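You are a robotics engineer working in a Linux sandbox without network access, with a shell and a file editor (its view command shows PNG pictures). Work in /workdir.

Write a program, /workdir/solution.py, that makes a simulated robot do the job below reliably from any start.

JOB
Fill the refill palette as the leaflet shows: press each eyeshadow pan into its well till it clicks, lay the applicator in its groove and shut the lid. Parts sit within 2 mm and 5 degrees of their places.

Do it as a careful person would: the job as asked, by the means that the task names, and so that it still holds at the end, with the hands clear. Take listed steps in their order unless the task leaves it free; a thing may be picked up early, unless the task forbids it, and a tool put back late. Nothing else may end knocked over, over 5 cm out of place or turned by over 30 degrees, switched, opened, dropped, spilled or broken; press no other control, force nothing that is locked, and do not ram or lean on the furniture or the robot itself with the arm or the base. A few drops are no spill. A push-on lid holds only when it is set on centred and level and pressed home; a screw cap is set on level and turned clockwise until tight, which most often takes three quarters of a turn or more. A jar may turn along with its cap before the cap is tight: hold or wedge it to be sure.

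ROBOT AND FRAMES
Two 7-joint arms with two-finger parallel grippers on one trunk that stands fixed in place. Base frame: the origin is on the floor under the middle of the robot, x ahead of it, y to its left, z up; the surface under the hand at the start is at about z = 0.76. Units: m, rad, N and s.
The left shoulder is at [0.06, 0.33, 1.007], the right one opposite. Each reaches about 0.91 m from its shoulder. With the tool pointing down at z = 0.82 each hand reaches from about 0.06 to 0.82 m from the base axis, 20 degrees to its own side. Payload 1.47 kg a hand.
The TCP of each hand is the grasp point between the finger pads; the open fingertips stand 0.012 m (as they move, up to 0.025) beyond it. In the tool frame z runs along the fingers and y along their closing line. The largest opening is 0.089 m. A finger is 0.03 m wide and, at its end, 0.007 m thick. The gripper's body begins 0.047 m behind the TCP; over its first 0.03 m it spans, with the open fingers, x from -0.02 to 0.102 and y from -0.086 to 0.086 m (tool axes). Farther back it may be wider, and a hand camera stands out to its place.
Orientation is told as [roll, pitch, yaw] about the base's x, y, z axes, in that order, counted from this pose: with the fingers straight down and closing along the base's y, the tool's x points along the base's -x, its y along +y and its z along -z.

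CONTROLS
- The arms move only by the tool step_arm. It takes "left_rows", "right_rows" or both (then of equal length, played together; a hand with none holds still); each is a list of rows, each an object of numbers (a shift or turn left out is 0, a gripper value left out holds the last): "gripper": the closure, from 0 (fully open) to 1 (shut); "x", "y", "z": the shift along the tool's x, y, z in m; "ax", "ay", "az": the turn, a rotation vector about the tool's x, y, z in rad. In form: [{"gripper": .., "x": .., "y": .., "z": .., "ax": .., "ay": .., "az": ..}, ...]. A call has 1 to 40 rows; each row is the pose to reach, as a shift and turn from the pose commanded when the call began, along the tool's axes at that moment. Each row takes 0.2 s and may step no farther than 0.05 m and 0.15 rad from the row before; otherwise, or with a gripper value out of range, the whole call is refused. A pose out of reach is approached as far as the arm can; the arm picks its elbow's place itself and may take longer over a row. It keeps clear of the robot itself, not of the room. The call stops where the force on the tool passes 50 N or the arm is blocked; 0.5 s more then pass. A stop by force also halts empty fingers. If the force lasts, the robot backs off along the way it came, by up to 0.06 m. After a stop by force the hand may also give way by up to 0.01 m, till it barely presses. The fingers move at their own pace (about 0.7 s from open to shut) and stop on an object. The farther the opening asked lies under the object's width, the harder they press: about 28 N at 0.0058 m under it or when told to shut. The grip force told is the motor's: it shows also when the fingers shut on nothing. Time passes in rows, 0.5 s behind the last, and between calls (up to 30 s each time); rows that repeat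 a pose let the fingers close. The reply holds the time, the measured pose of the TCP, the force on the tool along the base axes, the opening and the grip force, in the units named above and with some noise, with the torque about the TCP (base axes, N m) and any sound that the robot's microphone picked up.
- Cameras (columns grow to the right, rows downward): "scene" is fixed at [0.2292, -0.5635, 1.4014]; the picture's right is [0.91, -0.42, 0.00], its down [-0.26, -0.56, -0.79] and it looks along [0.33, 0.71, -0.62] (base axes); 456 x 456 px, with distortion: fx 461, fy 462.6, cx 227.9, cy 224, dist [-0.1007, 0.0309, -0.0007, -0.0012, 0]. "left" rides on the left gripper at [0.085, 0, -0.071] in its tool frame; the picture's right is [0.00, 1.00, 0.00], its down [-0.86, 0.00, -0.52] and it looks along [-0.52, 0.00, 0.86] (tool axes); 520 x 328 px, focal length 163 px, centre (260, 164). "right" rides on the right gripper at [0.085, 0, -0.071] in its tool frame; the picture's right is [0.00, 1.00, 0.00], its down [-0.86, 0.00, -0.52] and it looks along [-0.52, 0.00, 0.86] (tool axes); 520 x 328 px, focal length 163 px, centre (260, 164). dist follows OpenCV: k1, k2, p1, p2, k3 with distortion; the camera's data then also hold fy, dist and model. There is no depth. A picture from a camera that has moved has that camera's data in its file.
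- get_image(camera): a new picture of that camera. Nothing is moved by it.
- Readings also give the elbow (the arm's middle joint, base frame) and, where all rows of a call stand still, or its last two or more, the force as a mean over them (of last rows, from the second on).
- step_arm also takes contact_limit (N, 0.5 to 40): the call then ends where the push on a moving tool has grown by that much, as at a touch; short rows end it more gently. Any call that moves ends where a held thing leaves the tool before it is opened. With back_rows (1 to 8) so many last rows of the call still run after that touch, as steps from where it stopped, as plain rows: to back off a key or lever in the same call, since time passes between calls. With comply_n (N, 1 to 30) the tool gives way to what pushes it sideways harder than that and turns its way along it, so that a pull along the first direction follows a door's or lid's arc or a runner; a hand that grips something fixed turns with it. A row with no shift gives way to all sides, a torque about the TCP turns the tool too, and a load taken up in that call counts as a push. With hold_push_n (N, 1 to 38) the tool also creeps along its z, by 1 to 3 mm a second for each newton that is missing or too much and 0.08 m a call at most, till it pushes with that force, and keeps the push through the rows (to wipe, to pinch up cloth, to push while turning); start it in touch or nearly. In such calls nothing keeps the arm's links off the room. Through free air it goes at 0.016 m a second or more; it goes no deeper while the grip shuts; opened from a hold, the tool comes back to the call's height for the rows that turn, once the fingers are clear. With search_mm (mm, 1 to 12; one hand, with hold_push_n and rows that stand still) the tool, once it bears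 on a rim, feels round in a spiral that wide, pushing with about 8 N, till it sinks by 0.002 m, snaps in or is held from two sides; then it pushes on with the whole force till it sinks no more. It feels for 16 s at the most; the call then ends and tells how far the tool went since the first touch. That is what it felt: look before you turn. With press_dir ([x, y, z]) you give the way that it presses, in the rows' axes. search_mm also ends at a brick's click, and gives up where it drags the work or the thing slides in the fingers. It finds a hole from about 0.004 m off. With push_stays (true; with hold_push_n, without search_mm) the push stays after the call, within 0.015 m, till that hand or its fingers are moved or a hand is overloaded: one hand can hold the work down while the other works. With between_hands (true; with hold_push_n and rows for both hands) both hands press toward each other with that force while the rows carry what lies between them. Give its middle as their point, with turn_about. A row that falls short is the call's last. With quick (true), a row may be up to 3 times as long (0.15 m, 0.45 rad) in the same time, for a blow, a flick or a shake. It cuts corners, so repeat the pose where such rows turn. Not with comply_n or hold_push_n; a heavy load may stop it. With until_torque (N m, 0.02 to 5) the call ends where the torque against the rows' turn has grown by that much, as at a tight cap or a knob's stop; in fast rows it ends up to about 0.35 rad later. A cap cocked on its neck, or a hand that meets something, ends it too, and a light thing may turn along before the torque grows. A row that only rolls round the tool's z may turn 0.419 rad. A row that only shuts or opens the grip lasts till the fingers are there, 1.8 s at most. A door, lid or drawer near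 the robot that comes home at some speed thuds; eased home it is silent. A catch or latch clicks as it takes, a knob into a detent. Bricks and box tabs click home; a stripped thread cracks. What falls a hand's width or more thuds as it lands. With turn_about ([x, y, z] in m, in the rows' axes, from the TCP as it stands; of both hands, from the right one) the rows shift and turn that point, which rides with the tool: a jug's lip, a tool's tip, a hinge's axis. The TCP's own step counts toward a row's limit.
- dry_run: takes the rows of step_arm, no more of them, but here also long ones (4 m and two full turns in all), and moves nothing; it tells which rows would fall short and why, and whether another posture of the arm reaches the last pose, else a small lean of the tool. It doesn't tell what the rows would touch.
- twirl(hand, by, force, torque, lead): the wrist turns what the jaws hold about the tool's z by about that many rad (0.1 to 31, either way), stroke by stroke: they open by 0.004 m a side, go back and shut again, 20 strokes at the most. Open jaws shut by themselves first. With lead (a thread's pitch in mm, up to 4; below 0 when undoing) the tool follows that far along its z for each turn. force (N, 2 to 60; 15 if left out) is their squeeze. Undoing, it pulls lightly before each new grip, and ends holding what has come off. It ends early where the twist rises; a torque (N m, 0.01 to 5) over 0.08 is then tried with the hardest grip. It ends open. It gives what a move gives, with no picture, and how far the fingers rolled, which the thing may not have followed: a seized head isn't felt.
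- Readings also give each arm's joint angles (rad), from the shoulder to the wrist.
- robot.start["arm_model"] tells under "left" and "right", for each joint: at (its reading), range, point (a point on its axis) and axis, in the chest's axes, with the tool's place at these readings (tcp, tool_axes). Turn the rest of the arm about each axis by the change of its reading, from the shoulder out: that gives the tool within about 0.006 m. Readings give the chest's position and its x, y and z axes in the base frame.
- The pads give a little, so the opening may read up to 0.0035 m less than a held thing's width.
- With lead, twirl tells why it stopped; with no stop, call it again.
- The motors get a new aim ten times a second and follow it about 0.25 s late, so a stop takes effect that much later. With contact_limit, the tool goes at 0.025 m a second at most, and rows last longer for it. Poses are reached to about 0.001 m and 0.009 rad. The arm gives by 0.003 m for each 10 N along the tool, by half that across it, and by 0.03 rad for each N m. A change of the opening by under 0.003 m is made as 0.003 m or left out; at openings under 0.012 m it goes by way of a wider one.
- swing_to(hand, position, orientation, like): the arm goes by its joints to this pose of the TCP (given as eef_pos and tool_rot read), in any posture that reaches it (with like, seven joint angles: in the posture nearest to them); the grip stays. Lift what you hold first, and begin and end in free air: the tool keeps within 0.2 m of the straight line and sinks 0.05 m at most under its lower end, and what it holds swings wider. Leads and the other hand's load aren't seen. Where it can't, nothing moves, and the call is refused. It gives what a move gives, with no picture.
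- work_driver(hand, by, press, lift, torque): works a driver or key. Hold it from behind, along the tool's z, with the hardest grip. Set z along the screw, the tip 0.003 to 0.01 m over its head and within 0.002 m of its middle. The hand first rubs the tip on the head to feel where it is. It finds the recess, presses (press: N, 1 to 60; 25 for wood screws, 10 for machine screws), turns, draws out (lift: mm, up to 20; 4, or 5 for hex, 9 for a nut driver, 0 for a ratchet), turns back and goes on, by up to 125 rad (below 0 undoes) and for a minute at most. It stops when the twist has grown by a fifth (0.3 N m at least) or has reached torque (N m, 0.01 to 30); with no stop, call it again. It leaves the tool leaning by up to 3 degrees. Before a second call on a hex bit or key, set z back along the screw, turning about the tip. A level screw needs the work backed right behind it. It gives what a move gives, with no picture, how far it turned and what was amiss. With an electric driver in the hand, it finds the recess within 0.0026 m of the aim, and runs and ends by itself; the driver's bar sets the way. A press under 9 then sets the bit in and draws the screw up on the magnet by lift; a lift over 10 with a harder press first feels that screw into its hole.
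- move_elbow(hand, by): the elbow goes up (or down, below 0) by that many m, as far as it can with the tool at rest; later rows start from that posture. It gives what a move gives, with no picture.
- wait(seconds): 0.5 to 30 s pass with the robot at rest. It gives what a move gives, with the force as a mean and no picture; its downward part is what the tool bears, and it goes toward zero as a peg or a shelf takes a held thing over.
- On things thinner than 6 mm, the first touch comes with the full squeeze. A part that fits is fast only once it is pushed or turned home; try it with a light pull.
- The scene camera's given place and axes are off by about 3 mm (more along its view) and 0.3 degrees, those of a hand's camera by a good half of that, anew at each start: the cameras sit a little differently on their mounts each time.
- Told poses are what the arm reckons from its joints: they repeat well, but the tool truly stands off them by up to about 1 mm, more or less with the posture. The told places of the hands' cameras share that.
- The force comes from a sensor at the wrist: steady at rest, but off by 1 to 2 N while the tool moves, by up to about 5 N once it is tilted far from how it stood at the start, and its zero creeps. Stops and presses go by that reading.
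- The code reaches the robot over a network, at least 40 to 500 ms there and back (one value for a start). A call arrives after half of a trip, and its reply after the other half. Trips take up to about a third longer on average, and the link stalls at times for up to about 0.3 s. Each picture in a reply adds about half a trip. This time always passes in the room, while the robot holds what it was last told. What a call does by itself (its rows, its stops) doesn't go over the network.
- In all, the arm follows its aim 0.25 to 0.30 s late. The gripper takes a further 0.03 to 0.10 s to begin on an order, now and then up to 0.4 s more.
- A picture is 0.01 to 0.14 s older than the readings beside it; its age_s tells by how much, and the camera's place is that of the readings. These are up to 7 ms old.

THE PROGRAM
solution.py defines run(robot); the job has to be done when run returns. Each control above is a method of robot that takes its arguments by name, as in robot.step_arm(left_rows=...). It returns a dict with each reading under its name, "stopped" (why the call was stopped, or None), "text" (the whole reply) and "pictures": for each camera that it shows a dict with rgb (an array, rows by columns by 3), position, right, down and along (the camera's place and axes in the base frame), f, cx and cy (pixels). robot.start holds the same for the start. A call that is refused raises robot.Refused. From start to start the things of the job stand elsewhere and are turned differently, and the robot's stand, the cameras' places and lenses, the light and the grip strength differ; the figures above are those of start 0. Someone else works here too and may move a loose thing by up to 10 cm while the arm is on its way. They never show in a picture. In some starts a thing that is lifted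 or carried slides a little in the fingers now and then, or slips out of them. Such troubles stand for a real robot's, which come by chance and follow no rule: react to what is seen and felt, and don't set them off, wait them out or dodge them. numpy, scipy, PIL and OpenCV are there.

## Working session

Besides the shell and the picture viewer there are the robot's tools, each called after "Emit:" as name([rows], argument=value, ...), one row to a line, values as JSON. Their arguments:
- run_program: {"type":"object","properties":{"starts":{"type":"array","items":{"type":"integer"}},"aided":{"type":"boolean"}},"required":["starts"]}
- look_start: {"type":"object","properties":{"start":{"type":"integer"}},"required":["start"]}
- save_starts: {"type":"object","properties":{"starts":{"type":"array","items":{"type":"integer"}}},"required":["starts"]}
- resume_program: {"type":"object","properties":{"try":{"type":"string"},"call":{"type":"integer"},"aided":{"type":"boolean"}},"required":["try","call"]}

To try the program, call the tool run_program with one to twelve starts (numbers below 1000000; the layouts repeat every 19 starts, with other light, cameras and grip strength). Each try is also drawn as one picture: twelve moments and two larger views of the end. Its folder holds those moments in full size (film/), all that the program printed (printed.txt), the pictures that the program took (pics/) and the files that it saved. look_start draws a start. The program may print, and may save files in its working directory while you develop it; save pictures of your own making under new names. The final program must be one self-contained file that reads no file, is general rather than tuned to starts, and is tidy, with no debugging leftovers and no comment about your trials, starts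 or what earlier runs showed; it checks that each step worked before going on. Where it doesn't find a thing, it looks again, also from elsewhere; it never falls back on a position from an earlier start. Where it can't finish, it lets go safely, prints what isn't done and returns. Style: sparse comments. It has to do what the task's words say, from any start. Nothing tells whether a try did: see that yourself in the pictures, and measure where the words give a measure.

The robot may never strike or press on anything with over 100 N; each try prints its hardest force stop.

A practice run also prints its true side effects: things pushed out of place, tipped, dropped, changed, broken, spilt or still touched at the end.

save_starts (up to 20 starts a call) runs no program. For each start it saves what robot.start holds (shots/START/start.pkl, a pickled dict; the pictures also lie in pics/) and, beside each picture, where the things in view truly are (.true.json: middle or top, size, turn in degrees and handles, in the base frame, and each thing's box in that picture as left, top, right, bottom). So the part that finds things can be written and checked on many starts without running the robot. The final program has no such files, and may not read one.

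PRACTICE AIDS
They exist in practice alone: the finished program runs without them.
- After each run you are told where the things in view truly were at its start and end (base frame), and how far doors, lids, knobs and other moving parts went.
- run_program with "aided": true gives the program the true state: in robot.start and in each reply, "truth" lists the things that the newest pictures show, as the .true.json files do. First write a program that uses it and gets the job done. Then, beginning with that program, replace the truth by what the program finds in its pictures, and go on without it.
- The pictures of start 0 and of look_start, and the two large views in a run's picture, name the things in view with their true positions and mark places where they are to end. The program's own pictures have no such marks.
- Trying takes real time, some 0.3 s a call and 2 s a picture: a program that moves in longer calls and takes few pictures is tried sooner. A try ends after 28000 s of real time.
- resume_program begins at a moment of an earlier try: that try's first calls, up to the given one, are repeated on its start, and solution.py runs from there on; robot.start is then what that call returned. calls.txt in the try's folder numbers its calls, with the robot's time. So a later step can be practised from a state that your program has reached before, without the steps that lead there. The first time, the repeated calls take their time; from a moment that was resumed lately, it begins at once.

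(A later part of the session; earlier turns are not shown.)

```bash
cd /workdir && cat dev/find.py dev/hand.py
```

```text
def outline(centre, half, z, weight, step=.002, margin=.003):
    """Rows of x, y, z, outward normal and the colour weights of a signal that rises outward."""
    rows = []
    for axis in (0, 1):
        length = half[1 - axis] - margin
        for sign in (-1, 1):
            normal = np.eye(2)[axis] * sign
            for u in np.linspace(-length, length, int(2 * length / step) + 2):
                rows.append([*(centre + normal * half + normal[::-1] * u), z, *normal, *weight])
    return np.array(rows)


def fit_edges(view, pose, edges, spans, faint, play=None):
    """Draws a flat pose onto the picture's edges; with play, the camera's trim too.

    Gives the pose and the number and share of the visible edge points that agree with it."""
    trim = view.trim
    x = np.r_[pose, trim] if play else np.array(pose, float)

    def project(x, rows, shift=0):
        if play:
            view.adjust(x[3:])
        return view.pixels(place(x[:3], rows[:, :2] + shift, rows[:, 2]))

    for span in spans:
        uv = project(x, edges)
        along = project(x, edges, edges[:, [4, 3]] * [-.001, .001]) - uv
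        normal = along[:, ::-1] * [1, -1] / np.linalg.norm(along, axis=1, keepdims=True).clip(1e-9)
        normal *= np.sign(((project(x, edges, edges[:, 3:5] * .001) - uv) * normal).sum(1, keepdims=True))
        offsets = np.arange(-span - 1.5, span + 1.55, .1)
        line = uv[:, None] + normal[:, None] * offsets[:, None]
        profile = (view.sample(view.rgb, line) * edges[:, None, 5:]).sum(2)
        slope = 10 * gaussian_filter1d(profile, 5, axis=1, order=1)[:, 15:-15]
        peak = (slope * (1 - .3 * (offsets[15:-15] / span) ** 2)).argmax(1)
        seen = view.sample(view.free, line).min(1) > .99
        ok = seen & (peak > 0) & (peak < slope.shape[1] - 1) & (slope.max(1) > faint)
        if ok.sum() < 12:
            view.adjust(trim)
            return np.array(pose), 0, 0.
        found = (uv + normal * offsets[15 + peak][:, None])[ok]

        def misses(x):
            miss = ((project(x, edges[ok]) - found) * normal[ok]).sum(1)
            return np.r_[miss, (x[3:] - trim) / play] if play else np.r_[miss, (x - pose) / [.05, .05, 1]]

        fit = least_squares(misses, x, loss='cauchy', f_scale=span / 5, x_scale=[.001, .001, .01, .001, .01, .01][:len(x)])
        x = fit.x
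    agree = (abs(misses(x)[:-3]) < .6).sum()
    return x[:3], agree, agree / seen.sum()


def palette_edges(view, pose, filled):
    bright = np.full(3, 1 / 3)
    rim = outline(np.zeros(2), PALETTE, TOP, (-2, 2, 0), .003, .008)
    facing = ((local(pose, view.p) - rim[:, :2]) * rim[:, 3:5]).sum(1) > 0
    rim[facing, 2] = TABLE
    parts = [rim[rim[:, 4] < .5]]
    parts += [outline(WELLS[c], np.full(2, WELL_HALF), TOP, bright) for c in WELLS if c not in filled]
    if 'applicator' not in filled:
        parts.append(outline(GROOVE, GROOVE_HALF, TOP, bright))
    return np.vstack(parts)


def block(pose, centre, half, low, high):
    corners = centre + lattice([-1, 1], [-1, 1]).reshape(-1, 2) * half
    return np.vstack([place(pose, corners, z) for z in (low, high)])


def match_palette(view, filled, centre, radius, yaws, step):
    """The flat pose near centre where the wells, the groove and the pink top match best."""
    n = int(.115 / step)
    axis = np.arange(-n - int(radius / step), n + int(radius / step) + 1) * step
    rgb, seen = view.warp(view.rgb, place(np.r_[centre, 0], lattice(axis, axis), TOP))
    gray = np.log(blur(rgb.mean(2), .0012 / step) + .1)
    slope = np.stack(np.gradient(gray, step), -1)
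    slope /= np.hypot(np.linalg.norm(slope, axis=2, keepdims=True), 25)
    redness = (rgb[..., 0] - rgb[..., 1]) / (rgb.sum(2) + .1)
    pink = np.interp(redness, [.008, .022, .06, .09], [-1, 1, 1, 0])
    seen = cv2.erode(seen.astype(np.uint8), np.ones((3, 3)))
    image = (np.dstack([slope, pink]) * seen[..., None]).astype(np.float32)
    edges = palette_edges(view, np.r_[centre, 0], filled)
    edges = edges[edges[:, 5] > 0]
    cells = lattice(*[np.arange(-n, n + 1) * step] * 2)
    best = []
    for yaw in yaws:
        model = np.zeros((2 * n + 1, 2 * n + 1, 3), np.float32)
        i, j = (edges[:, :2] @ turn(yaw).T / step + n).round().astype(int).T
        np.add.at(model, (i, j), np.c_[edges[:, 3:5] @ turn(yaw).T, 0 * i])
        inside = cells @ turn(yaw)
        beyond = (abs(inside) - PALETTE).max(2)
        model[..., 2] = ((beyond < 0) - 2. * (beyond > .004) * (beyond < .016) * (inside[..., 1] < .04)) * step ** 2 * 6e3
        score = cv2.matchTemplate(image, model, cv2.TM_CCORR)
        i, j = np.unravel_index(score.argmax(), score.shape)
        best.append((score[i, j], np.r_[centre + axis[[i + n, j + n]], yaw]))
    return max(best, key=lambda b: b[0])


def fit_palette(view, pose, filled, play=None):
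    free = view.free.copy()
    for colour in set(filled) & set(WELLS):
        view.hide(block(pose, WELLS[colour], PAN_HALF, TOP, TOP + .008))
    result = fit_edges(view, pose, palette_edges(view, pose, filled), (3, 2, 1.5), .015, play)
    view.free = free
    return result


def chroma(rgb):
    r, g, b = np.moveaxis(np.asarray(rgb), -1, 0)
    total = r + g + b + .02
    return np.stack([(r - g) / total, (r + g - 2 * b) / total / 1.73, np.log(total)], -1)


def likeness(rgb):
    """How well colours match each pan's, allowing for the hand's warm shadow."""
    tints = chroma(list(COLOURS.values()))
    miss = chroma(rgb)[:, None] - tints
    shade = (-miss[..., 2]).clip(0, .9)
    spread = .022 + .17 * np.hypot(*tints.T[:2]) + .04 * shade
    far = (miss[..., 0] ** 2 + (miss[..., 1] - .03 * shade) ** 2) / spread ** 2 + ((miss[..., 2] + .7 * shade) / .45) ** 2
    return np.exp(-far / 2) * (far == far.min(1, keepdims=True))


def match_pans(view, centre, radius, z, allowed):
    """For each colour, the score and flat pose of the likeliest square top near centre."""
    cells = lattice(*[np.arange(-radius - .02, radius + .02, .0015)] * 2)
    best = {colour: (0, None) for colour in COLOURS}
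    for yaw in np.radians(np.arange(0, 90, 10)):
        points = place(np.r_[centre, yaw], cells, z)
        rgb, seen = view.warp(view.rgb, points)
        middle = cv2.blur(rgb, (13, 13))
        level = np.linalg.norm(middle, axis=2) + .2
        grain = (cv2.blur(rgb * rgb, (13, 13)) - middle ** 2).sum(2)
        square = np.exp(-grain / (.16 * level) ** 2)
        for axis, size in ((0, (13, 1)), (1, (1, 13))):
            strip = cv2.blur(rgb, size)
            for sign in (-1, 1):
                inner = np.roll(strip, 7 * sign, axis)
                change = np.max([((np.roll(strip, k * sign, axis) - inner) ** 2).sum(2) for k in (9, 10, 11)], 0)
                square *= np.sqrt(np.tanh(np.sqrt(change) / level / .2))
        square *= (cv2.blur(seen.astype(np.float32), (17, 17)) > .9) * (np.linalg.norm(cells, axis=2) < radius)
        peaks = (square > .1) & (square == cv2.dilate(square, np.ones((5, 5))))
        for colour, alike in zip(COLOURS, likeness(middle[peaks]).T):
            score = square[peaks] * alike * allowed(points[peaks], colour)
            if score.size and score.max() > best[colour][0]:
                best[colour] = score.max(), np.r_[points[peaks][score.argmax(), :2], yaw]
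    return best


def fit_pan(view, pose, z):
    top = view.warp(view.rgb, place(pose, lattice(*[np.linspace(-.007, .007, 8)] * 2), z))[0].mean((0, 1))
    hue = top - top.mean()
    vivid = np.linalg.norm(hue) > .1 * np.linalg.norm(top)
    weight = -hue / np.linalg.norm(hue) ** 2 if vivid else -top / (top @ top)
    return fit_edges(view, pose, outline(np.zeros(2), np.full(2, .013), z, weight, .001, .004), (3, 2, 1.5), .02)


def match_applicator(view, centre, radius, z, allowed):
    """The score and flat pose of the likeliest thin black handle with two light tips near centre."""
    cells = lattice(*[np.arange(-radius - .06, radius + .06, .0015)] * 2)
    shade = view.gray + 4 * (view.rgb[..., 0] - view.rgb[..., 1] - .02).clip(0, .06)
    best = []
    for yaw in np.radians(np.arange(0, 180, 4)):
        points = place(np.r_[centre, yaw], cells, z)
        gray, seen = view.warp(view.gray, points)
        gray *= seen
        handle = cv2.dilate(cv2.blur(view.warp(shade, points)[0], (3, 9)), np.ones((37, 1)))
        beside = cv2.erode(cv2.blur(gray, (3, 15)), np.ones((33, 1)))
        beside = np.minimum(np.roll(beside, 7, 1), np.roll(beside, -7, 1))
        spot = cv2.blur(gray, (3, 5))
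        tips = np.minimum(np.roll(spot, 30, 0), np.roll(spot, -30, 0))
        score = np.sqrt((1 - (handle + .1) / (beside + .1)).clip(0) * (1 - (handle + .1) / (tips + .1)).clip(0))
        score *= allowed(points, 'applicator') * (np.linalg.norm(cells, axis=2) < radius) * seen
        k = np.unravel_index(score.argmax(), score.shape)
        best.append((score[k], np.r_[points[k][:2], yaw]))
    return max(best, key=lambda b: b[0])


def fit_applicator(view, pose, z):
    bright = np.full(3, 1 / 3)
    sides = outline(np.zeros(2), np.array([.03, .0042]), z, bright)
    ends = outline(np.zeros(2), np.array([.0386, .002]), z + .0028, bright, .0003, .001)
    return fit_edges(view, pose, np.vstack([sides[sides[:, 3] == 0], ends[ends[:, 4] == 0]]), (4, 2, 1.5), .02)


def finger_offset(view):
    """How far the camera must be shifted to its right for the fingers to stand symmetric."""
    p, R, width = view.tool
    across = np.arange(-.03, .03001, .0002)
    depth = fingertip(width) - np.linspace(.002, .016, 15)[:, None]
    face = view.warp(view.gray, p + np.stack(np.broadcast_arrays(.015, across, depth), -1) @ R.T)[0]
    slope = np.gradient(blur(face.clip(.25, .55), 1), axis=1)
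    mirror = sum(np.convolve(row, -row) for row in slope)[len(across) - 51:len(across) + 50]
    return view.side - (mirror.argmax() - 50) * .0001


def frame(pose):
    """The TCP's place and axes for a fingertip pose (x, y, z, yaw, lean)."""
    R = attitude(*pose[3:])
    return pose[:3] - TIP * R[:, 2], R


def at_height(pose, z):
    return np.r_[pose[:2], z, pose[3:]]


def between(poses, step=.04):
    way = [poses[0]]
    for a, b in zip(poses, poses[1:]):
        n = int(max(np.linalg.norm((b - a)[:3]) / step, np.linalg.norm((b - a)[3:]) / .125)) + 1
        way += list(np.linspace(a, b, n + 1)[1:])
    return way


def hand_balls(width):
    """Spheres (x, y, z, radius) in the tool frame that cover the hand."""
    half = width / 2
    pair = [(x, half + y, z, r) for x in (-.008, .008)
            for y, z, r in ((.0035, .018, .007), (.006, 0, .01), (.008, -.02, .012))]
    pair += [(0, half + .022, -.045, .018), (0, .045, -.075, .02), (0, .018, -.07, .025)]
    single = [(0, 0, -.105, .045), (0, 0, -.16, .045), (0, 0, -.22, .055), (-.04, 0, -.12, .028),
              (.09, 0, -.075, .024), (.06, 0, -.11, .015)]
    return np.vstack([pair, np.array(pair) * [1, -1, 1, 1], single])


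def box_distance(points, low, high):
    out = np.maximum(np.subtract(low, points), np.subtract(points, high))
    return np.linalg.norm(out.clip(0), axis=-1) + out.max(-1).clip(None, 0)


class Hand:
    def __init__(self, robot, side):
        self.robot, self.side = robot, side
        self.sign = 1 if side == 'left' else -1
        start = robot.start
        self.shoulder = start['chest position'] + np.dot(start['arm_model'][side]['point'][0], start['chest axes'])
        self.trim, self.white, self.offsets, self.heard = np.zeros(3), None, [], []
        self.parked = False
        self.read(start)

    def read(self, reply):
        side = self.side
        self.p = np.array(reply[side + '_eef_pos'])
        R = self.R = Rotation.from_euler('xyz', reply[side + '_tool_rot']).as_matrix() @ DOWN
        self.pose = np.r_[self.p + TIP * R[:, 2], np.arctan2(-R[0, 1], R[1, 1]), np.arctan2(-R[2, 0], -R[2, 2])]
        self.force, self.width = np.array(reply[side + '_contact_force']), reply[side + '_gripper_width']
        self.wrist = -self.sign * reply[side + '_joint angles'][6]
        self.heard += [line for line in reply['text'].splitlines() if line.startswith('heard')]
        self.stopped = reply.get('stopped')
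        self.reply = reply  #dbg

    def stretch(self, pose):
        """How long the arm must be from shoulder to wrist."""
        p, R = frame(pose)
        d = p - .2468 * R[:, 2] - self.shoulder
        along = d @ R[:, 2]
        return np.hypot(along, np.sqrt(d @ d - along ** 2) - .076)

    def twist(self, pose):
        """About where the last joint stands in that pose."""
        p, R = frame(pose)
        d = (p - self.shoulder) @ R
        return -np.arctan2(d[1], d[0])

    def near(self, pose):
        return np.r_[pose[:3], self.pose[3] + wrap(pose[3] - self.pose[3]), pose[4]]

    def wound(self, pose):
        """The pose with its yaw counted the way round that the last joint can go."""
        pose = self.near(pose)
        miss = self.wrist - self.twist(pose) - (pose[3] - self.pose[3])
        pose[3] += 2 * np.pi * round(miss / (2 * np.pi))
        return pose

    def eased(self, pose):
        """The pose's frame, tilted outward where the arm would be too short otherwise."""
        R = attitude(*pose[3:])
        out = (pose[:3] - self.shoulder) * [1, 1, 0]
        tilt = max(self.stretch(pose) - REACH, 0) / .26
        R = Rotation.from_rotvec(np.cross([0, 0, -tilt], out / np.linalg.norm(out))).as_matrix() @ R
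        return pose[:3] - TIP * R[:, 2], R

    def play(self, frames, width=None, **how):
        steps = [(self.p, self.R)]
        for p, R in frames:
            q, S = steps[-1]
            spin = Rotation.from_matrix(S.T @ R).as_rotvec()
            n = int(max(np.linalg.norm(p - q) / .048, np.linalg.norm(spin) / .145)) + 1
            steps += [(q + (p - q) * k / n, S @ Rotation.from_rotvec(spin * k / n).as_matrix()) for k in range(1, n + 1)]
        rows = []
        for p, R in steps[1:41]:
            row = np.r_[(p - self.p) @ self.R, Rotation.from_matrix(self.R.T @ R).as_rotvec()]
            rows.append(dict(zip(('x', 'y', 'z', 'ax', 'ay', 'az'), row.tolist())))
            if width is not None:
                rows[-1]['gripper'] = float(np.clip(1 - width / .0895, 0, 1))
        self.read(self.robot.step_arm(**{self.side + '_rows': rows}, **how))
        trace(self, len(rows), how)  #dbg

    def move(self, *poses, width=None, step=.04, **how):
        """Goes through the poses; tells whether it arrived."""
        self.parked = False
        way = between([self.pose, *poses], step)[1:]
        way.append(way[-1])
        while way:
            count = sum(np.cumsum([abs(b[3] - a[3]) for a, b in zip([self.pose] + way, way[:34])]) < 2.9)
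            self.play([self.eased(pose) for pose in way[:count]], width, **how)
            if self.stopped or np.linalg.norm(self.pose[:3] - way[count - 1][:3]) > .01:
                return False
            way = [pose - [0, 0, 0, way[count - 1][3] - self.near(way[count - 1])[3], 0] for pose in way[count:]]
        return np.linalg.norm(self.pose[:3] - poses[-1][:3]) < .004 and abs(wrap(self.pose[3] - poses[-1][3])) < .04

    def rise(self, z, **how):
        return self.move(at_height(self.pose, max(z, self.pose[2])), **how)

    def still(self, rows, width=None, **how):
        self.play([(self.p, self.R)] * rows, width, **how)

    def look(self, tag=''):
        reply = self.robot.get_image(camera=self.side)
        picture = reply['pictures'][self.side]
        tool = self.p, self.R, self.width
        plain = View(picture, *tool, white=self.white)
        self.white = plain.white
        self.offsets.append(finger_offset(plain))
        view = View(picture, *tool, self.trim, np.median(self.offsets), self.white)
        keep(tag, self, reply, view)  #dbg
        return view
```

```bash
cd /workdir && cat dev/job.py dev/data.py
```

```text
class Unfinished(Exception):
    pass


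class Job:
    def __init__(self, robot):
        self.hands = [Hand(robot, side) for side in ('left', 'right')]
        self.palette = self.home = self.leaflet = None
        self.things, self.filled = {}, []
        self.shut = False

    # Room to move

    def clearance(self, hand, poses, width, palette=None, lid=True):
        """The hand's least distance from the leaflet and the open lid."""
        palette = self.palette if palette is None else palette
        balls = hand_balls(width)
        points = np.array([p + balls[:, :3] @ R.T for p, R in map(hand.eased, poses)])
        foot, axes = self.leaflet
        reach = LEAFLET_WIDTH / 2 + .03
        gap = box_distance((points - foot) @ axes, (-reach, 0, 0), (reach, LEAFLET_LENGTH, .2))
        if lid and not self.shut:
            x, y = np.moveaxis(local(palette, points) - [0, PALETTE[1]], -1, 0)
            across = np.stack([y, points[..., 2] - TOP], -1) @ turn(np.pi - LID_OPEN)
            gap = np.minimum(gap, box_distance(np.dstack([x, across]), (-PALETTE[0], 0, -LID_THICK), (PALETTE[0], .116, 0)))
        return (gap - balls[:, 3]).min()

    def park(self, hand):
        if not hand.parked:
            rest = hand.wound(np.array([.38, .42 * hand.sign, .95, -.9 * hand.sign, 0]))
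            rest[3] = hand.pose[3] + np.clip(rest[3] - hand.pose[3], -1.5, 1.5)
            hand.parked = hand.move(at_height(hand.pose, max(HIGH, hand.pose[2])), rest)

    def travel(self, hand, goal, width=None, low=False):
        """Takes the hand to goal over the lid, or lower where the way is free."""
        for other in self.hands:
            if other is not hand:
                self.park(other)
        close = np.linalg.norm((goal - hand.pose)[:2]) < .03 and abs(wrap(goal[3] - hand.pose[3])) < .2
        goal = hand.near(goal) if close else hand.wound(goal)
        for z in (0 if close else .81 if low else HIGH, .83, .86, HIGH):
            way = [at_height(pose, max(z, pose[2])) for pose in (hand.pose, goal)]
            if self.clearance(hand, between(way, .015), width or hand.width) > (.003 if close else .02):
                break
        return hand.move(*way, goal, width=width)

    def spot(self, xy, z, yaw, lean=0., palette=None):
        palette = self.palette if palette is None else palette
        return np.r_[place(palette, xy, z), palette[2] + yaw, lean]

    # Finding things

    def before_leaflet(self, points):
        foot, axes = self.leaflet
        d = (points - foot) @ axes
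        return (d[..., 2] < -.01) | (abs(d[..., 0]) > LEAFLET_WIDTH / 2 + .03)

    def allowed(self, points, name):
        ok = self.before_leaflet(points)
        if name == 'applicator' and name not in self.filled:
            ok &= (abs(local(self.palette, points) - GROOVE) > GROOVE_HALF).any(-1)
        return ok

    def notice(self, view, centre, radius, z=TRAY):
        """The loose things that the view shows near centre, each with its score and flat pose."""
        found = match_pans(view, centre, radius, z + PAN_HEIGHT, self.allowed)
        found['applicator'] = match_applicator(view, centre, radius, z + .011, self.allowed)
        return {name: match for name, match in found.items() if match[0] > .38 and name not in self.filled}

    def survey(self):
        pairs = []
        for x, y, lean in ((.46, .13, .5), (.56, .17, .2)):
            for hand in self.hands:
                goal = hand.wound(np.array([x, y * hand.sign, .95, 0, lean]))
                hand.move(at_height(hand.pose, max(HIGH, hand.pose[2])), goal, width=0)
            pairs.append([hand.look('survey') for hand in self.hands])
        score, *self.leaflet = find_leaflet(pairs)
        note('leaflet', score, self.leaflet[0] * 1000)  #dbg
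        views = sum(pairs, [])
        self.palette = max((match_palette(view, (), np.array([.58, 0]), .25, ALL_WAYS, .002) for view in views),
                           key=lambda match: match[0])[1]
        scores = {}
        for view in views:
            for name, (score, pose) in self.notice(view, np.array([.6, 1.2 * view.p[1]]), .28).items():
                if score > scores.get(name, 0):
                    scores[name], self.things[name] = score, pose
        for name in scores: error(name, self.things[name], scores[name])  #dbg
        for hand in self.hands:
            if not self.inspect(hand, (.006, .0002, .0002)):
                raise Unfinished('the palette was not found')
        self.home = self.palette[:2]

    def see_palette(self, hand, view, play=(.001, .0001, .0001), wide=False):
        """Updates the palette's pose and the camera's trim from the view, if it shows the palette."""
        searches = [(.015, self.palette[2] + np.radians(np.arange(-6, 7, 2)), .001), (.13, ALL_WAYS, .002)]
        for radius, yaws, step in searches[wide:]:
            view.adjust(hand.trim)
            score, pose = match_palette(view, self.filled, self.palette[:2], radius, yaws, step)
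            pose, count, share = fit_palette(view, pose, self.filled, play)
            error('palette', pose, round(score), count, round(share, 2), view.trim * 1000)  #dbg
            if count > 80 and share > .65:
                self.palette, hand.trim = pose, view.trim
                return True
        view.adjust(hand.trim)
        return False

    def inspect(self, hand, play=(.001, .0001, .0001)):
        """Looks at the palette from above, from other sides too if need be."""
        for aside in (0, .05, -.05):
            out = self.palette[:2] - hand.shoulder[:2]
            yaw = np.arctan2(out[1], out[0]) + .4 * hand.sign
            xy = place(np.r_[self.palette[:2], yaw], (.02, aside), HIGH)
            goal = np.r_[xy, yaw, 0]
            while hand.stretch(goal) > REACH + .02 or self.clearance(hand, [goal], hand.width, lid=False) < .02:
                goal[:2] -= .01 * out / np.linalg.norm(out)
            self.travel(hand, goal)
            if self.see_palette(hand, hand.look('inspect'), play, wide=True):
                return True
        return False

    def search(self, name):
        """Looks over the table from one place after another for a loose thing."""
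        last = self.things.pop(name, None)
        stations = [(x, y) for x in (.6, .48, .68) for y in (.22, -.22, 0)]
        if last is not None:
            stations = [(last[0] - .02, last[1])] + sorted(stations, key=lambda xy: np.hypot(*(last[:2] - xy)))
        for x, y in stations:
            hand = self.hands[int(y < 0)]
            goal = np.array([x, y, HIGH + .02, 0, .1])
            while self.clearance(hand, [goal], .05) < .02 and goal[0] > .4:
                goal[0] -= .01
            self.travel(hand, goal, .05)
            view = hand.look('search ' + name)
            found = self.notice(view, goal[:2] - [.02, 0], .25)
            if name in found:
                self.things[name] = found[name][1]
                error(name, found[name][1], found[name][0])  #dbg
                return
        raise Unfinished(f'the {title(name)} was not found')

    # Sliding the palette

    def owner(self, name):
        return min(self.hands, key=lambda hand: np.linalg.norm(self.things[name][:2] - hand.shoulder[:2]))

    def seat(self, hand, name, z, lean=0., palette=None):
        """The fingertips' pose over the place where the thing belongs."""
        if name in WELLS:
            return self.spot(WELLS[name], z, np.pi / 2, lean, palette)
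        ways = [self.spot(GROOVE, z, yaw, lean, palette) for yaw in (0, np.pi)]
        return min(ways, key=lambda pose: attitude(pose[3])[0, 0] + 2 * (abs(hand.twist(pose)) > 2.9))

    def workable(self, hand, pose, width, palette=None):
        return hand.stretch(pose) < EASY_REACH and self.clearance(hand, [pose], width, palette, lid=False) > .012

    def make_room(self, hand, name, lean):
        """Draws the palette nearer if the hands cannot reach the places still to fill."""
        work = [(self.owner(n), n, 0.) for n in self.things if n != name] + [(hand, name, lean)]

        def fine(shift, work):
            palette = self.palette - [shift, 0, 0]
            return all(self.workable(h, self.seat(h, n, TOP, a, palette), .032, palette) for h, n, a in work)

        if not fine(0, work[-1:] if self.filled else work):
            shift = next((s for s in np.arange(.01, .25, .01) if fine(s, work)), .1)
            self.slide(self.palette[:2] - [shift + .01, 0])

    def slide(self, target):
        """Takes the palette by its front wall, or by a pan once the groove is full, and slides it to target."""
        note('SLIDE', target * 1000)  #dbg
        if 'applicator' in self.filled:
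            holds = [(WELLS[c], np.pi / 2) for c in WELLS]
            opening, depth, thickness = .032, TOP + .0025, 2 * PAN_HALF
        else:
            holds = [(np.array([x, -.0522]), yaw) for x in (-.03, 0, .03) for yaw in (0, np.pi)]
            opening, depth, thickness = .0135, TOP - .0035, .0085

        def trouble(hand, xy, yaw):
            ends = [self.spot(xy, depth, yaw, palette=pose) for pose in (self.palette, np.r_[target, self.palette[2]])]
            return (np.linalg.norm(xy) + 20 * max(max(map(hand.stretch, ends)) - .61, 0)
                    + (max(abs(hand.twist(pose)) for pose in ends) > 2.95)
                    + 20 * max(.025 - self.clearance(hand, ends, opening, lid=False), 0))

        for _ in range(4):
            hand, xy, yaw = min(((hand, *hold) for hand in self.hands for hold in holds), key=lambda c: trouble(*c))
            if not self.hover(hand, lambda: self.spot(xy, TOP + .025, yaw), opening):
                continue
            goal = hand.near(self.spot(xy, depth, yaw))
            hand.move(at_height(goal, TOP + .011), step=.01)
            if hand.move(goal, step=.004, contact_limit=4) or hand.pose[2] < depth + .0015:
                hand.still(1, 0)
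                if abs(hand.width - thickness) < .003:
                    hand.move(hand.pose + [*(target - self.palette[:2]), 0, 0, 0], step=.008, contact_limit=10)
                    self.palette = np.r_[hand.pose[:2] - turn(self.palette[2]) @ xy, self.palette[2]]
                hand.still(3, hand.width + .004)
            hand.rise(TOP + .025, step=.01)
            if self.see_palette(hand, hand.look('slid')) and np.linalg.norm(self.palette[:2] - target) < .01:
                return
        raise Unfinished('the palette could not be slid')

    def hover(self, hand, where, width=None, low=False):
        """Goes to a pose over the palette and finds the palette anew; gives the view if it still lies there."""
        goal = where()
        arrived = self.travel(hand, goal, width, low)
        view = hand.look('hover')
        if not self.see_palette(hand, view):
            if not self.inspect(hand):
                raise Unfinished('the palette was lost from sight')
        elif arrived and np.linalg.norm((where() - goal)[:2]) < .012 and abs(wrap(where()[3] - goal[3])) < .15:
            return view

    # Picking and placing

    def grasp(self, name, pose, z):
        """The best hand and fingertip pose to take a thing."""
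        turns = np.arange(4) * np.pi / 2 if name in WELLS else (0, np.pi)
        options = []
        for hand in self.hands:
            for yaw in pose[2] + np.add.outer(turns, (0, -.09, .09)).ravel():
                for lean in (0, .04, .08, .12, .16, .2, .25) if name in WELLS else (0,):
                    goal = np.r_[pose[:2], z + .008 * lean, yaw, lean]
                    if hand.stretch(goal) < REACH:
                        gap = self.clearance(hand, between([goal, at_height(goal, HIGH)], .02), .038)
                        twist = hand.twist(goal)
                        cost = (60 * max(.025 - gap, 0) + 4 * lean + 3 * abs(wrap(yaw - pose[2], np.pi / 2))
                                + (abs(twist) > 3) + 15 * max(hand.stretch(goal) - .62, 0) + (hand is not self.owner(name))
                                + .05 * abs(twist - hand.twist(self.seat(hand, name, TOP))))
                        options.append((cost, hand, goal))
                        break
        if not options:
            raise Unfinished(f'the {title(name)} is out of reach')
        return min(options, key=lambda option: option[0])[1:]

    def pick(self, name):
        """Takes a thing; gives the hand, its lean and where the thing's middle lies from the fingertips."""
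        pan = name in WELLS
        top, bite, opening, thickness = (TRAY + PAN_HEIGHT, .006, .038, .028) if pan else (TRAY + .011, .0015, .024, .0087)
        if name not in self.things:
            self.search(name)
        hand, goal = self.grasp(name, self.things[name], top - bite)
        self.make_room(hand, name, goal[4])
        arrived = self.travel(hand, at_height(goal, top + .035), opening)
        view = hand.look('above ' + name)
        found = self.notice(view, goal[:2], .06 if pan else .04)
        cheat(found, name, goal)  #dbg
        if name not in found:
            return self.search(name)
        pose, count, share = (fit_pan if pan else fit_applicator)(view, found[name][1], top)
        error(name, pose, found[name][0], count, share)  #dbg
        self.things[name] = pose
        askew = wrap(pose[2] - goal[3], np.pi / 2 if pan else np.pi)
        if not arrived or np.linalg.norm(pose[:2] - goal[:2]) > .015 or abs(askew) > .25:
            return None
        goal[:2], goal[3] = pose[:2], goal[3] + askew
        if abs(hand.twist(goal)) > 3:
            goal[3] -= askew
        goal = hand.near(goal)
        hand.move(at_height(goal, top + .006), step=.01)
        hand.move(goal, step=.004, contact_limit=5)
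        if hand.pose[2] < goal[2] + .002:
            hand.still(1, 0)
            if abs(hand.width - thickness) < .003:
                hand.look('gripped ' + name)  #dbg
                return hand, goal[4], (np.r_[pose[:2], top] - hand.pose[:3]) @ hand.R * [1, 0, 1]
            hand.still(3, opening)
        hand.rise(top + .02, step=.01)

    def press_in(self, hand, colour, lean, held):
        for _ in range(4):
            view = self.hover(hand, lambda: self.seat(hand, colour, TOP + .023, lean), low=True)
            if hand.width < .02:
                return False
            if view:
                goal = hand.near(self.seat(hand, colour, TOP + PAN_HEIGHT + .002, lean))
                goal[:3] -= attitude(*goal[3:]) @ held
                hand.move(at_height(goal, goal[2] + .008), goal, step=.004)
                note('  aim', (goal - hand.pose)[:3] @ hand.R * 1000)  #dbg
                hand.heard.clear()
                hand.still(9, hold_push_n=24, search_mm=4, press_dir=(-hand.R[2]).tolist())
                top = hand.pose[:3] + hand.R @ held
                note('  PRESS', colour, hand.side, (top - place(self.palette, WELLS[colour], TOP + .008)) @ hand.R * 1000, hand.heard)  #dbg
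                if any('snap' in sound for sound in hand.heard) or top[2] < TOP + .009:
                    hand.still(3, .0315)
                    hand.rise(TOP + .03, step=.01)
                    view = hand.look('seated ' + colour)
                    seat(colour)  #dbg
                    self.filled.append(colour)
                    self.see_palette(hand, view)
                    return True
                hand.rise(TOP + .023, step=.01)
        raise Unfinished(f'the {colour} pan did not go into its well')

    def lay_in(self, hand, name, lean, held):
        for _ in range(4):
            view = self.hover(hand, lambda: self.seat(hand, name, TOP + .025), low=True)
            if hand.width < .005:
                return False
            if view:
                goal = hand.near(self.seat(hand, name, TOP + .0005))
                goal[:2] -= (attitude(*goal[3:]) @ held)[:2]
                hand.move(at_height(goal, TOP + .014), at_height(goal, TOP + .009), step=.004)
                hand.move(goal, step=.002, contact_limit=3)
                hand.still(4, hand.width + .005)
                hand.rise(TOP + .05, step=.01)
                view = hand.look('laid')
                seat(name)  #dbg
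                self.filled.append(name)
                self.see_palette(hand, view)
                pose, count, share = fit_applicator(view, np.r_[place(self.palette, GROOVE, 0)[:2], self.palette[2]], TOP - .0005)
                error(name, pose, count, share, (local(self.palette, pose) - GROOVE) * 1000)  #dbg
                return True
        raise Unfinished('the applicator did not go into its groove')

    def fill(self, name):
        note('==', name)  #dbg
        for _ in range(10):
            taken = self.pick(name)
            if taken:
                if (self.press_in if name in WELLS else self.lay_in)(taken[0], name, *taken[1:]):
                    del self.things[name]
                    return
                note('  LOST', name)  #dbg
                self.things[name][:2] = taken[0].pose[:2]
                self.search(name)
        raise Unfinished(f'the {title(name)} could not be put in')

    # The lid

    def lid_way(self, x, yaw):
        """The open fingers straddle the lid's free edge and follow it down."""
        def edge(angle, lift):
            y, z = PALETTE[1] - LID_LENGTH * np.cos(angle), TOP + LID_LENGTH * np.sin(angle)
            return self.spot((x, y + np.interp(angle, [1.3, LID_OPEN], [.018, .006])), z + lift, yaw)

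        return [edge(LID_OPEN, .02)] + [edge(angle, -.012) for angle in np.linspace(LID_OPEN, .42, 12)]

    def shut_lid(self):
        note('== lid')  #dbg

        def trouble(hand, x, yaw):
            way = self.lid_way(x, yaw)
            return (abs(x) + 5 * max(max(map(hand.stretch, way)) - .6, 0) + (max(abs(hand.twist(p)) for p in way) > 2.9)
                    + 20 * max(.03 - self.clearance(hand, way, .045, lid=False), 0))

        hand, x, yaw = min(((hand, x, yaw) for hand in self.hands for x in (-.06, -.03, .03, .06) for yaw in (0, np.pi)),
                           key=lambda c: trouble(*c))
        note('  lid by', hand.side, x, yaw, trouble(hand, x, yaw))  #dbg
        self.hover(hand, lambda: self.lid_way(x, yaw)[0], .045)
        way = [hand.near(pose) for pose in self.lid_way(x, yaw)]
        hand.move(way[0])
        hand.move(way[1], step=.005, contact_limit=4)
        for k in range(2, 13, 2):  #dbg
            hand.move(*way[k:k + 2], step=.008, contact_limit=8)  #dbg
            hand.look('lid')  #dbg
        hand.move(at_height(hand.pose + [*turn(self.palette[2]) @ [0, -.02], 0, 0, 0], TOP + .035), step=.005, contact_limit=4)
        hand.look('lid')  #dbg
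        self.shut = True
        goal = hand.near(self.spot((0, -.047), TOP + .035, yaw))
        hand.move(goal, width=0)
        hand.move(at_height(goal, TOP + .005), step=.003, contact_limit=2)
        for push in (4, 8, 12, 16, 22):
            hand.heard.clear()
            hand.still(4, hold_push_n=push)
            hand.look('push')  #dbg
            if hand.heard:
                break
        hand.rise(TOP + .06)
        hand.look('shut')  #dbg

    def work(self):
        self.survey()
        for name in (*WELLS, 'applicator'):
            self.fill(name)
        away = self.palette[:2] - self.home
        if np.linalg.norm(away) > .035:
            self.slide(self.home + .025 * away / np.linalg.norm(away))
        self.shut_lid()


def title(name):
    return name + ' pan' if name in WELLS else name


def run(robot):
    job = Job(robot)
    JOB.append(job)  #dbg
    try:
        job.work()
        print('done')
    except (Unfinished, robot.Refused) as trouble:
        print('not finished:', trouble)
    finally:  #dbg
        dump()  #dbg
    for hand in job.hands:
        job.park(hand)
import sys,glob,pickle,time; sys.path.insert(0,'/workdir/dev')
from util import things,start,save
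def load(*parts):
    g={}
    exec(''.join(open(f'/workdir/dev/{p}.py').read() for p in parts),g); return g
def log(run,s): return pickle.load(open(f'/workdir/runs/{run}_start{s}/log.pkl','rb'))
def tru(r): return {t['name']:t for t in r.get('truth',[])}
def mk(g,r): return g['View'](r['pictures'][r['side']],*r['arm'],r['trim'],r['shift'],r['white'])
def crop(v,box=(100,230,180,340),k=3,mask=True):
    import cv2,numpy as np
    im=(v.rgb*150).clip(0,255); 
    if mask: im[...,0]+=50*(1-v.free)
    return cv2.resize(im[box[0]:box[1],box[2]:box[3]].clip(0,255).astype(np.uint8),None,fx=k,fy=k,interpolation=cv2.INTER_CUBIC)
```

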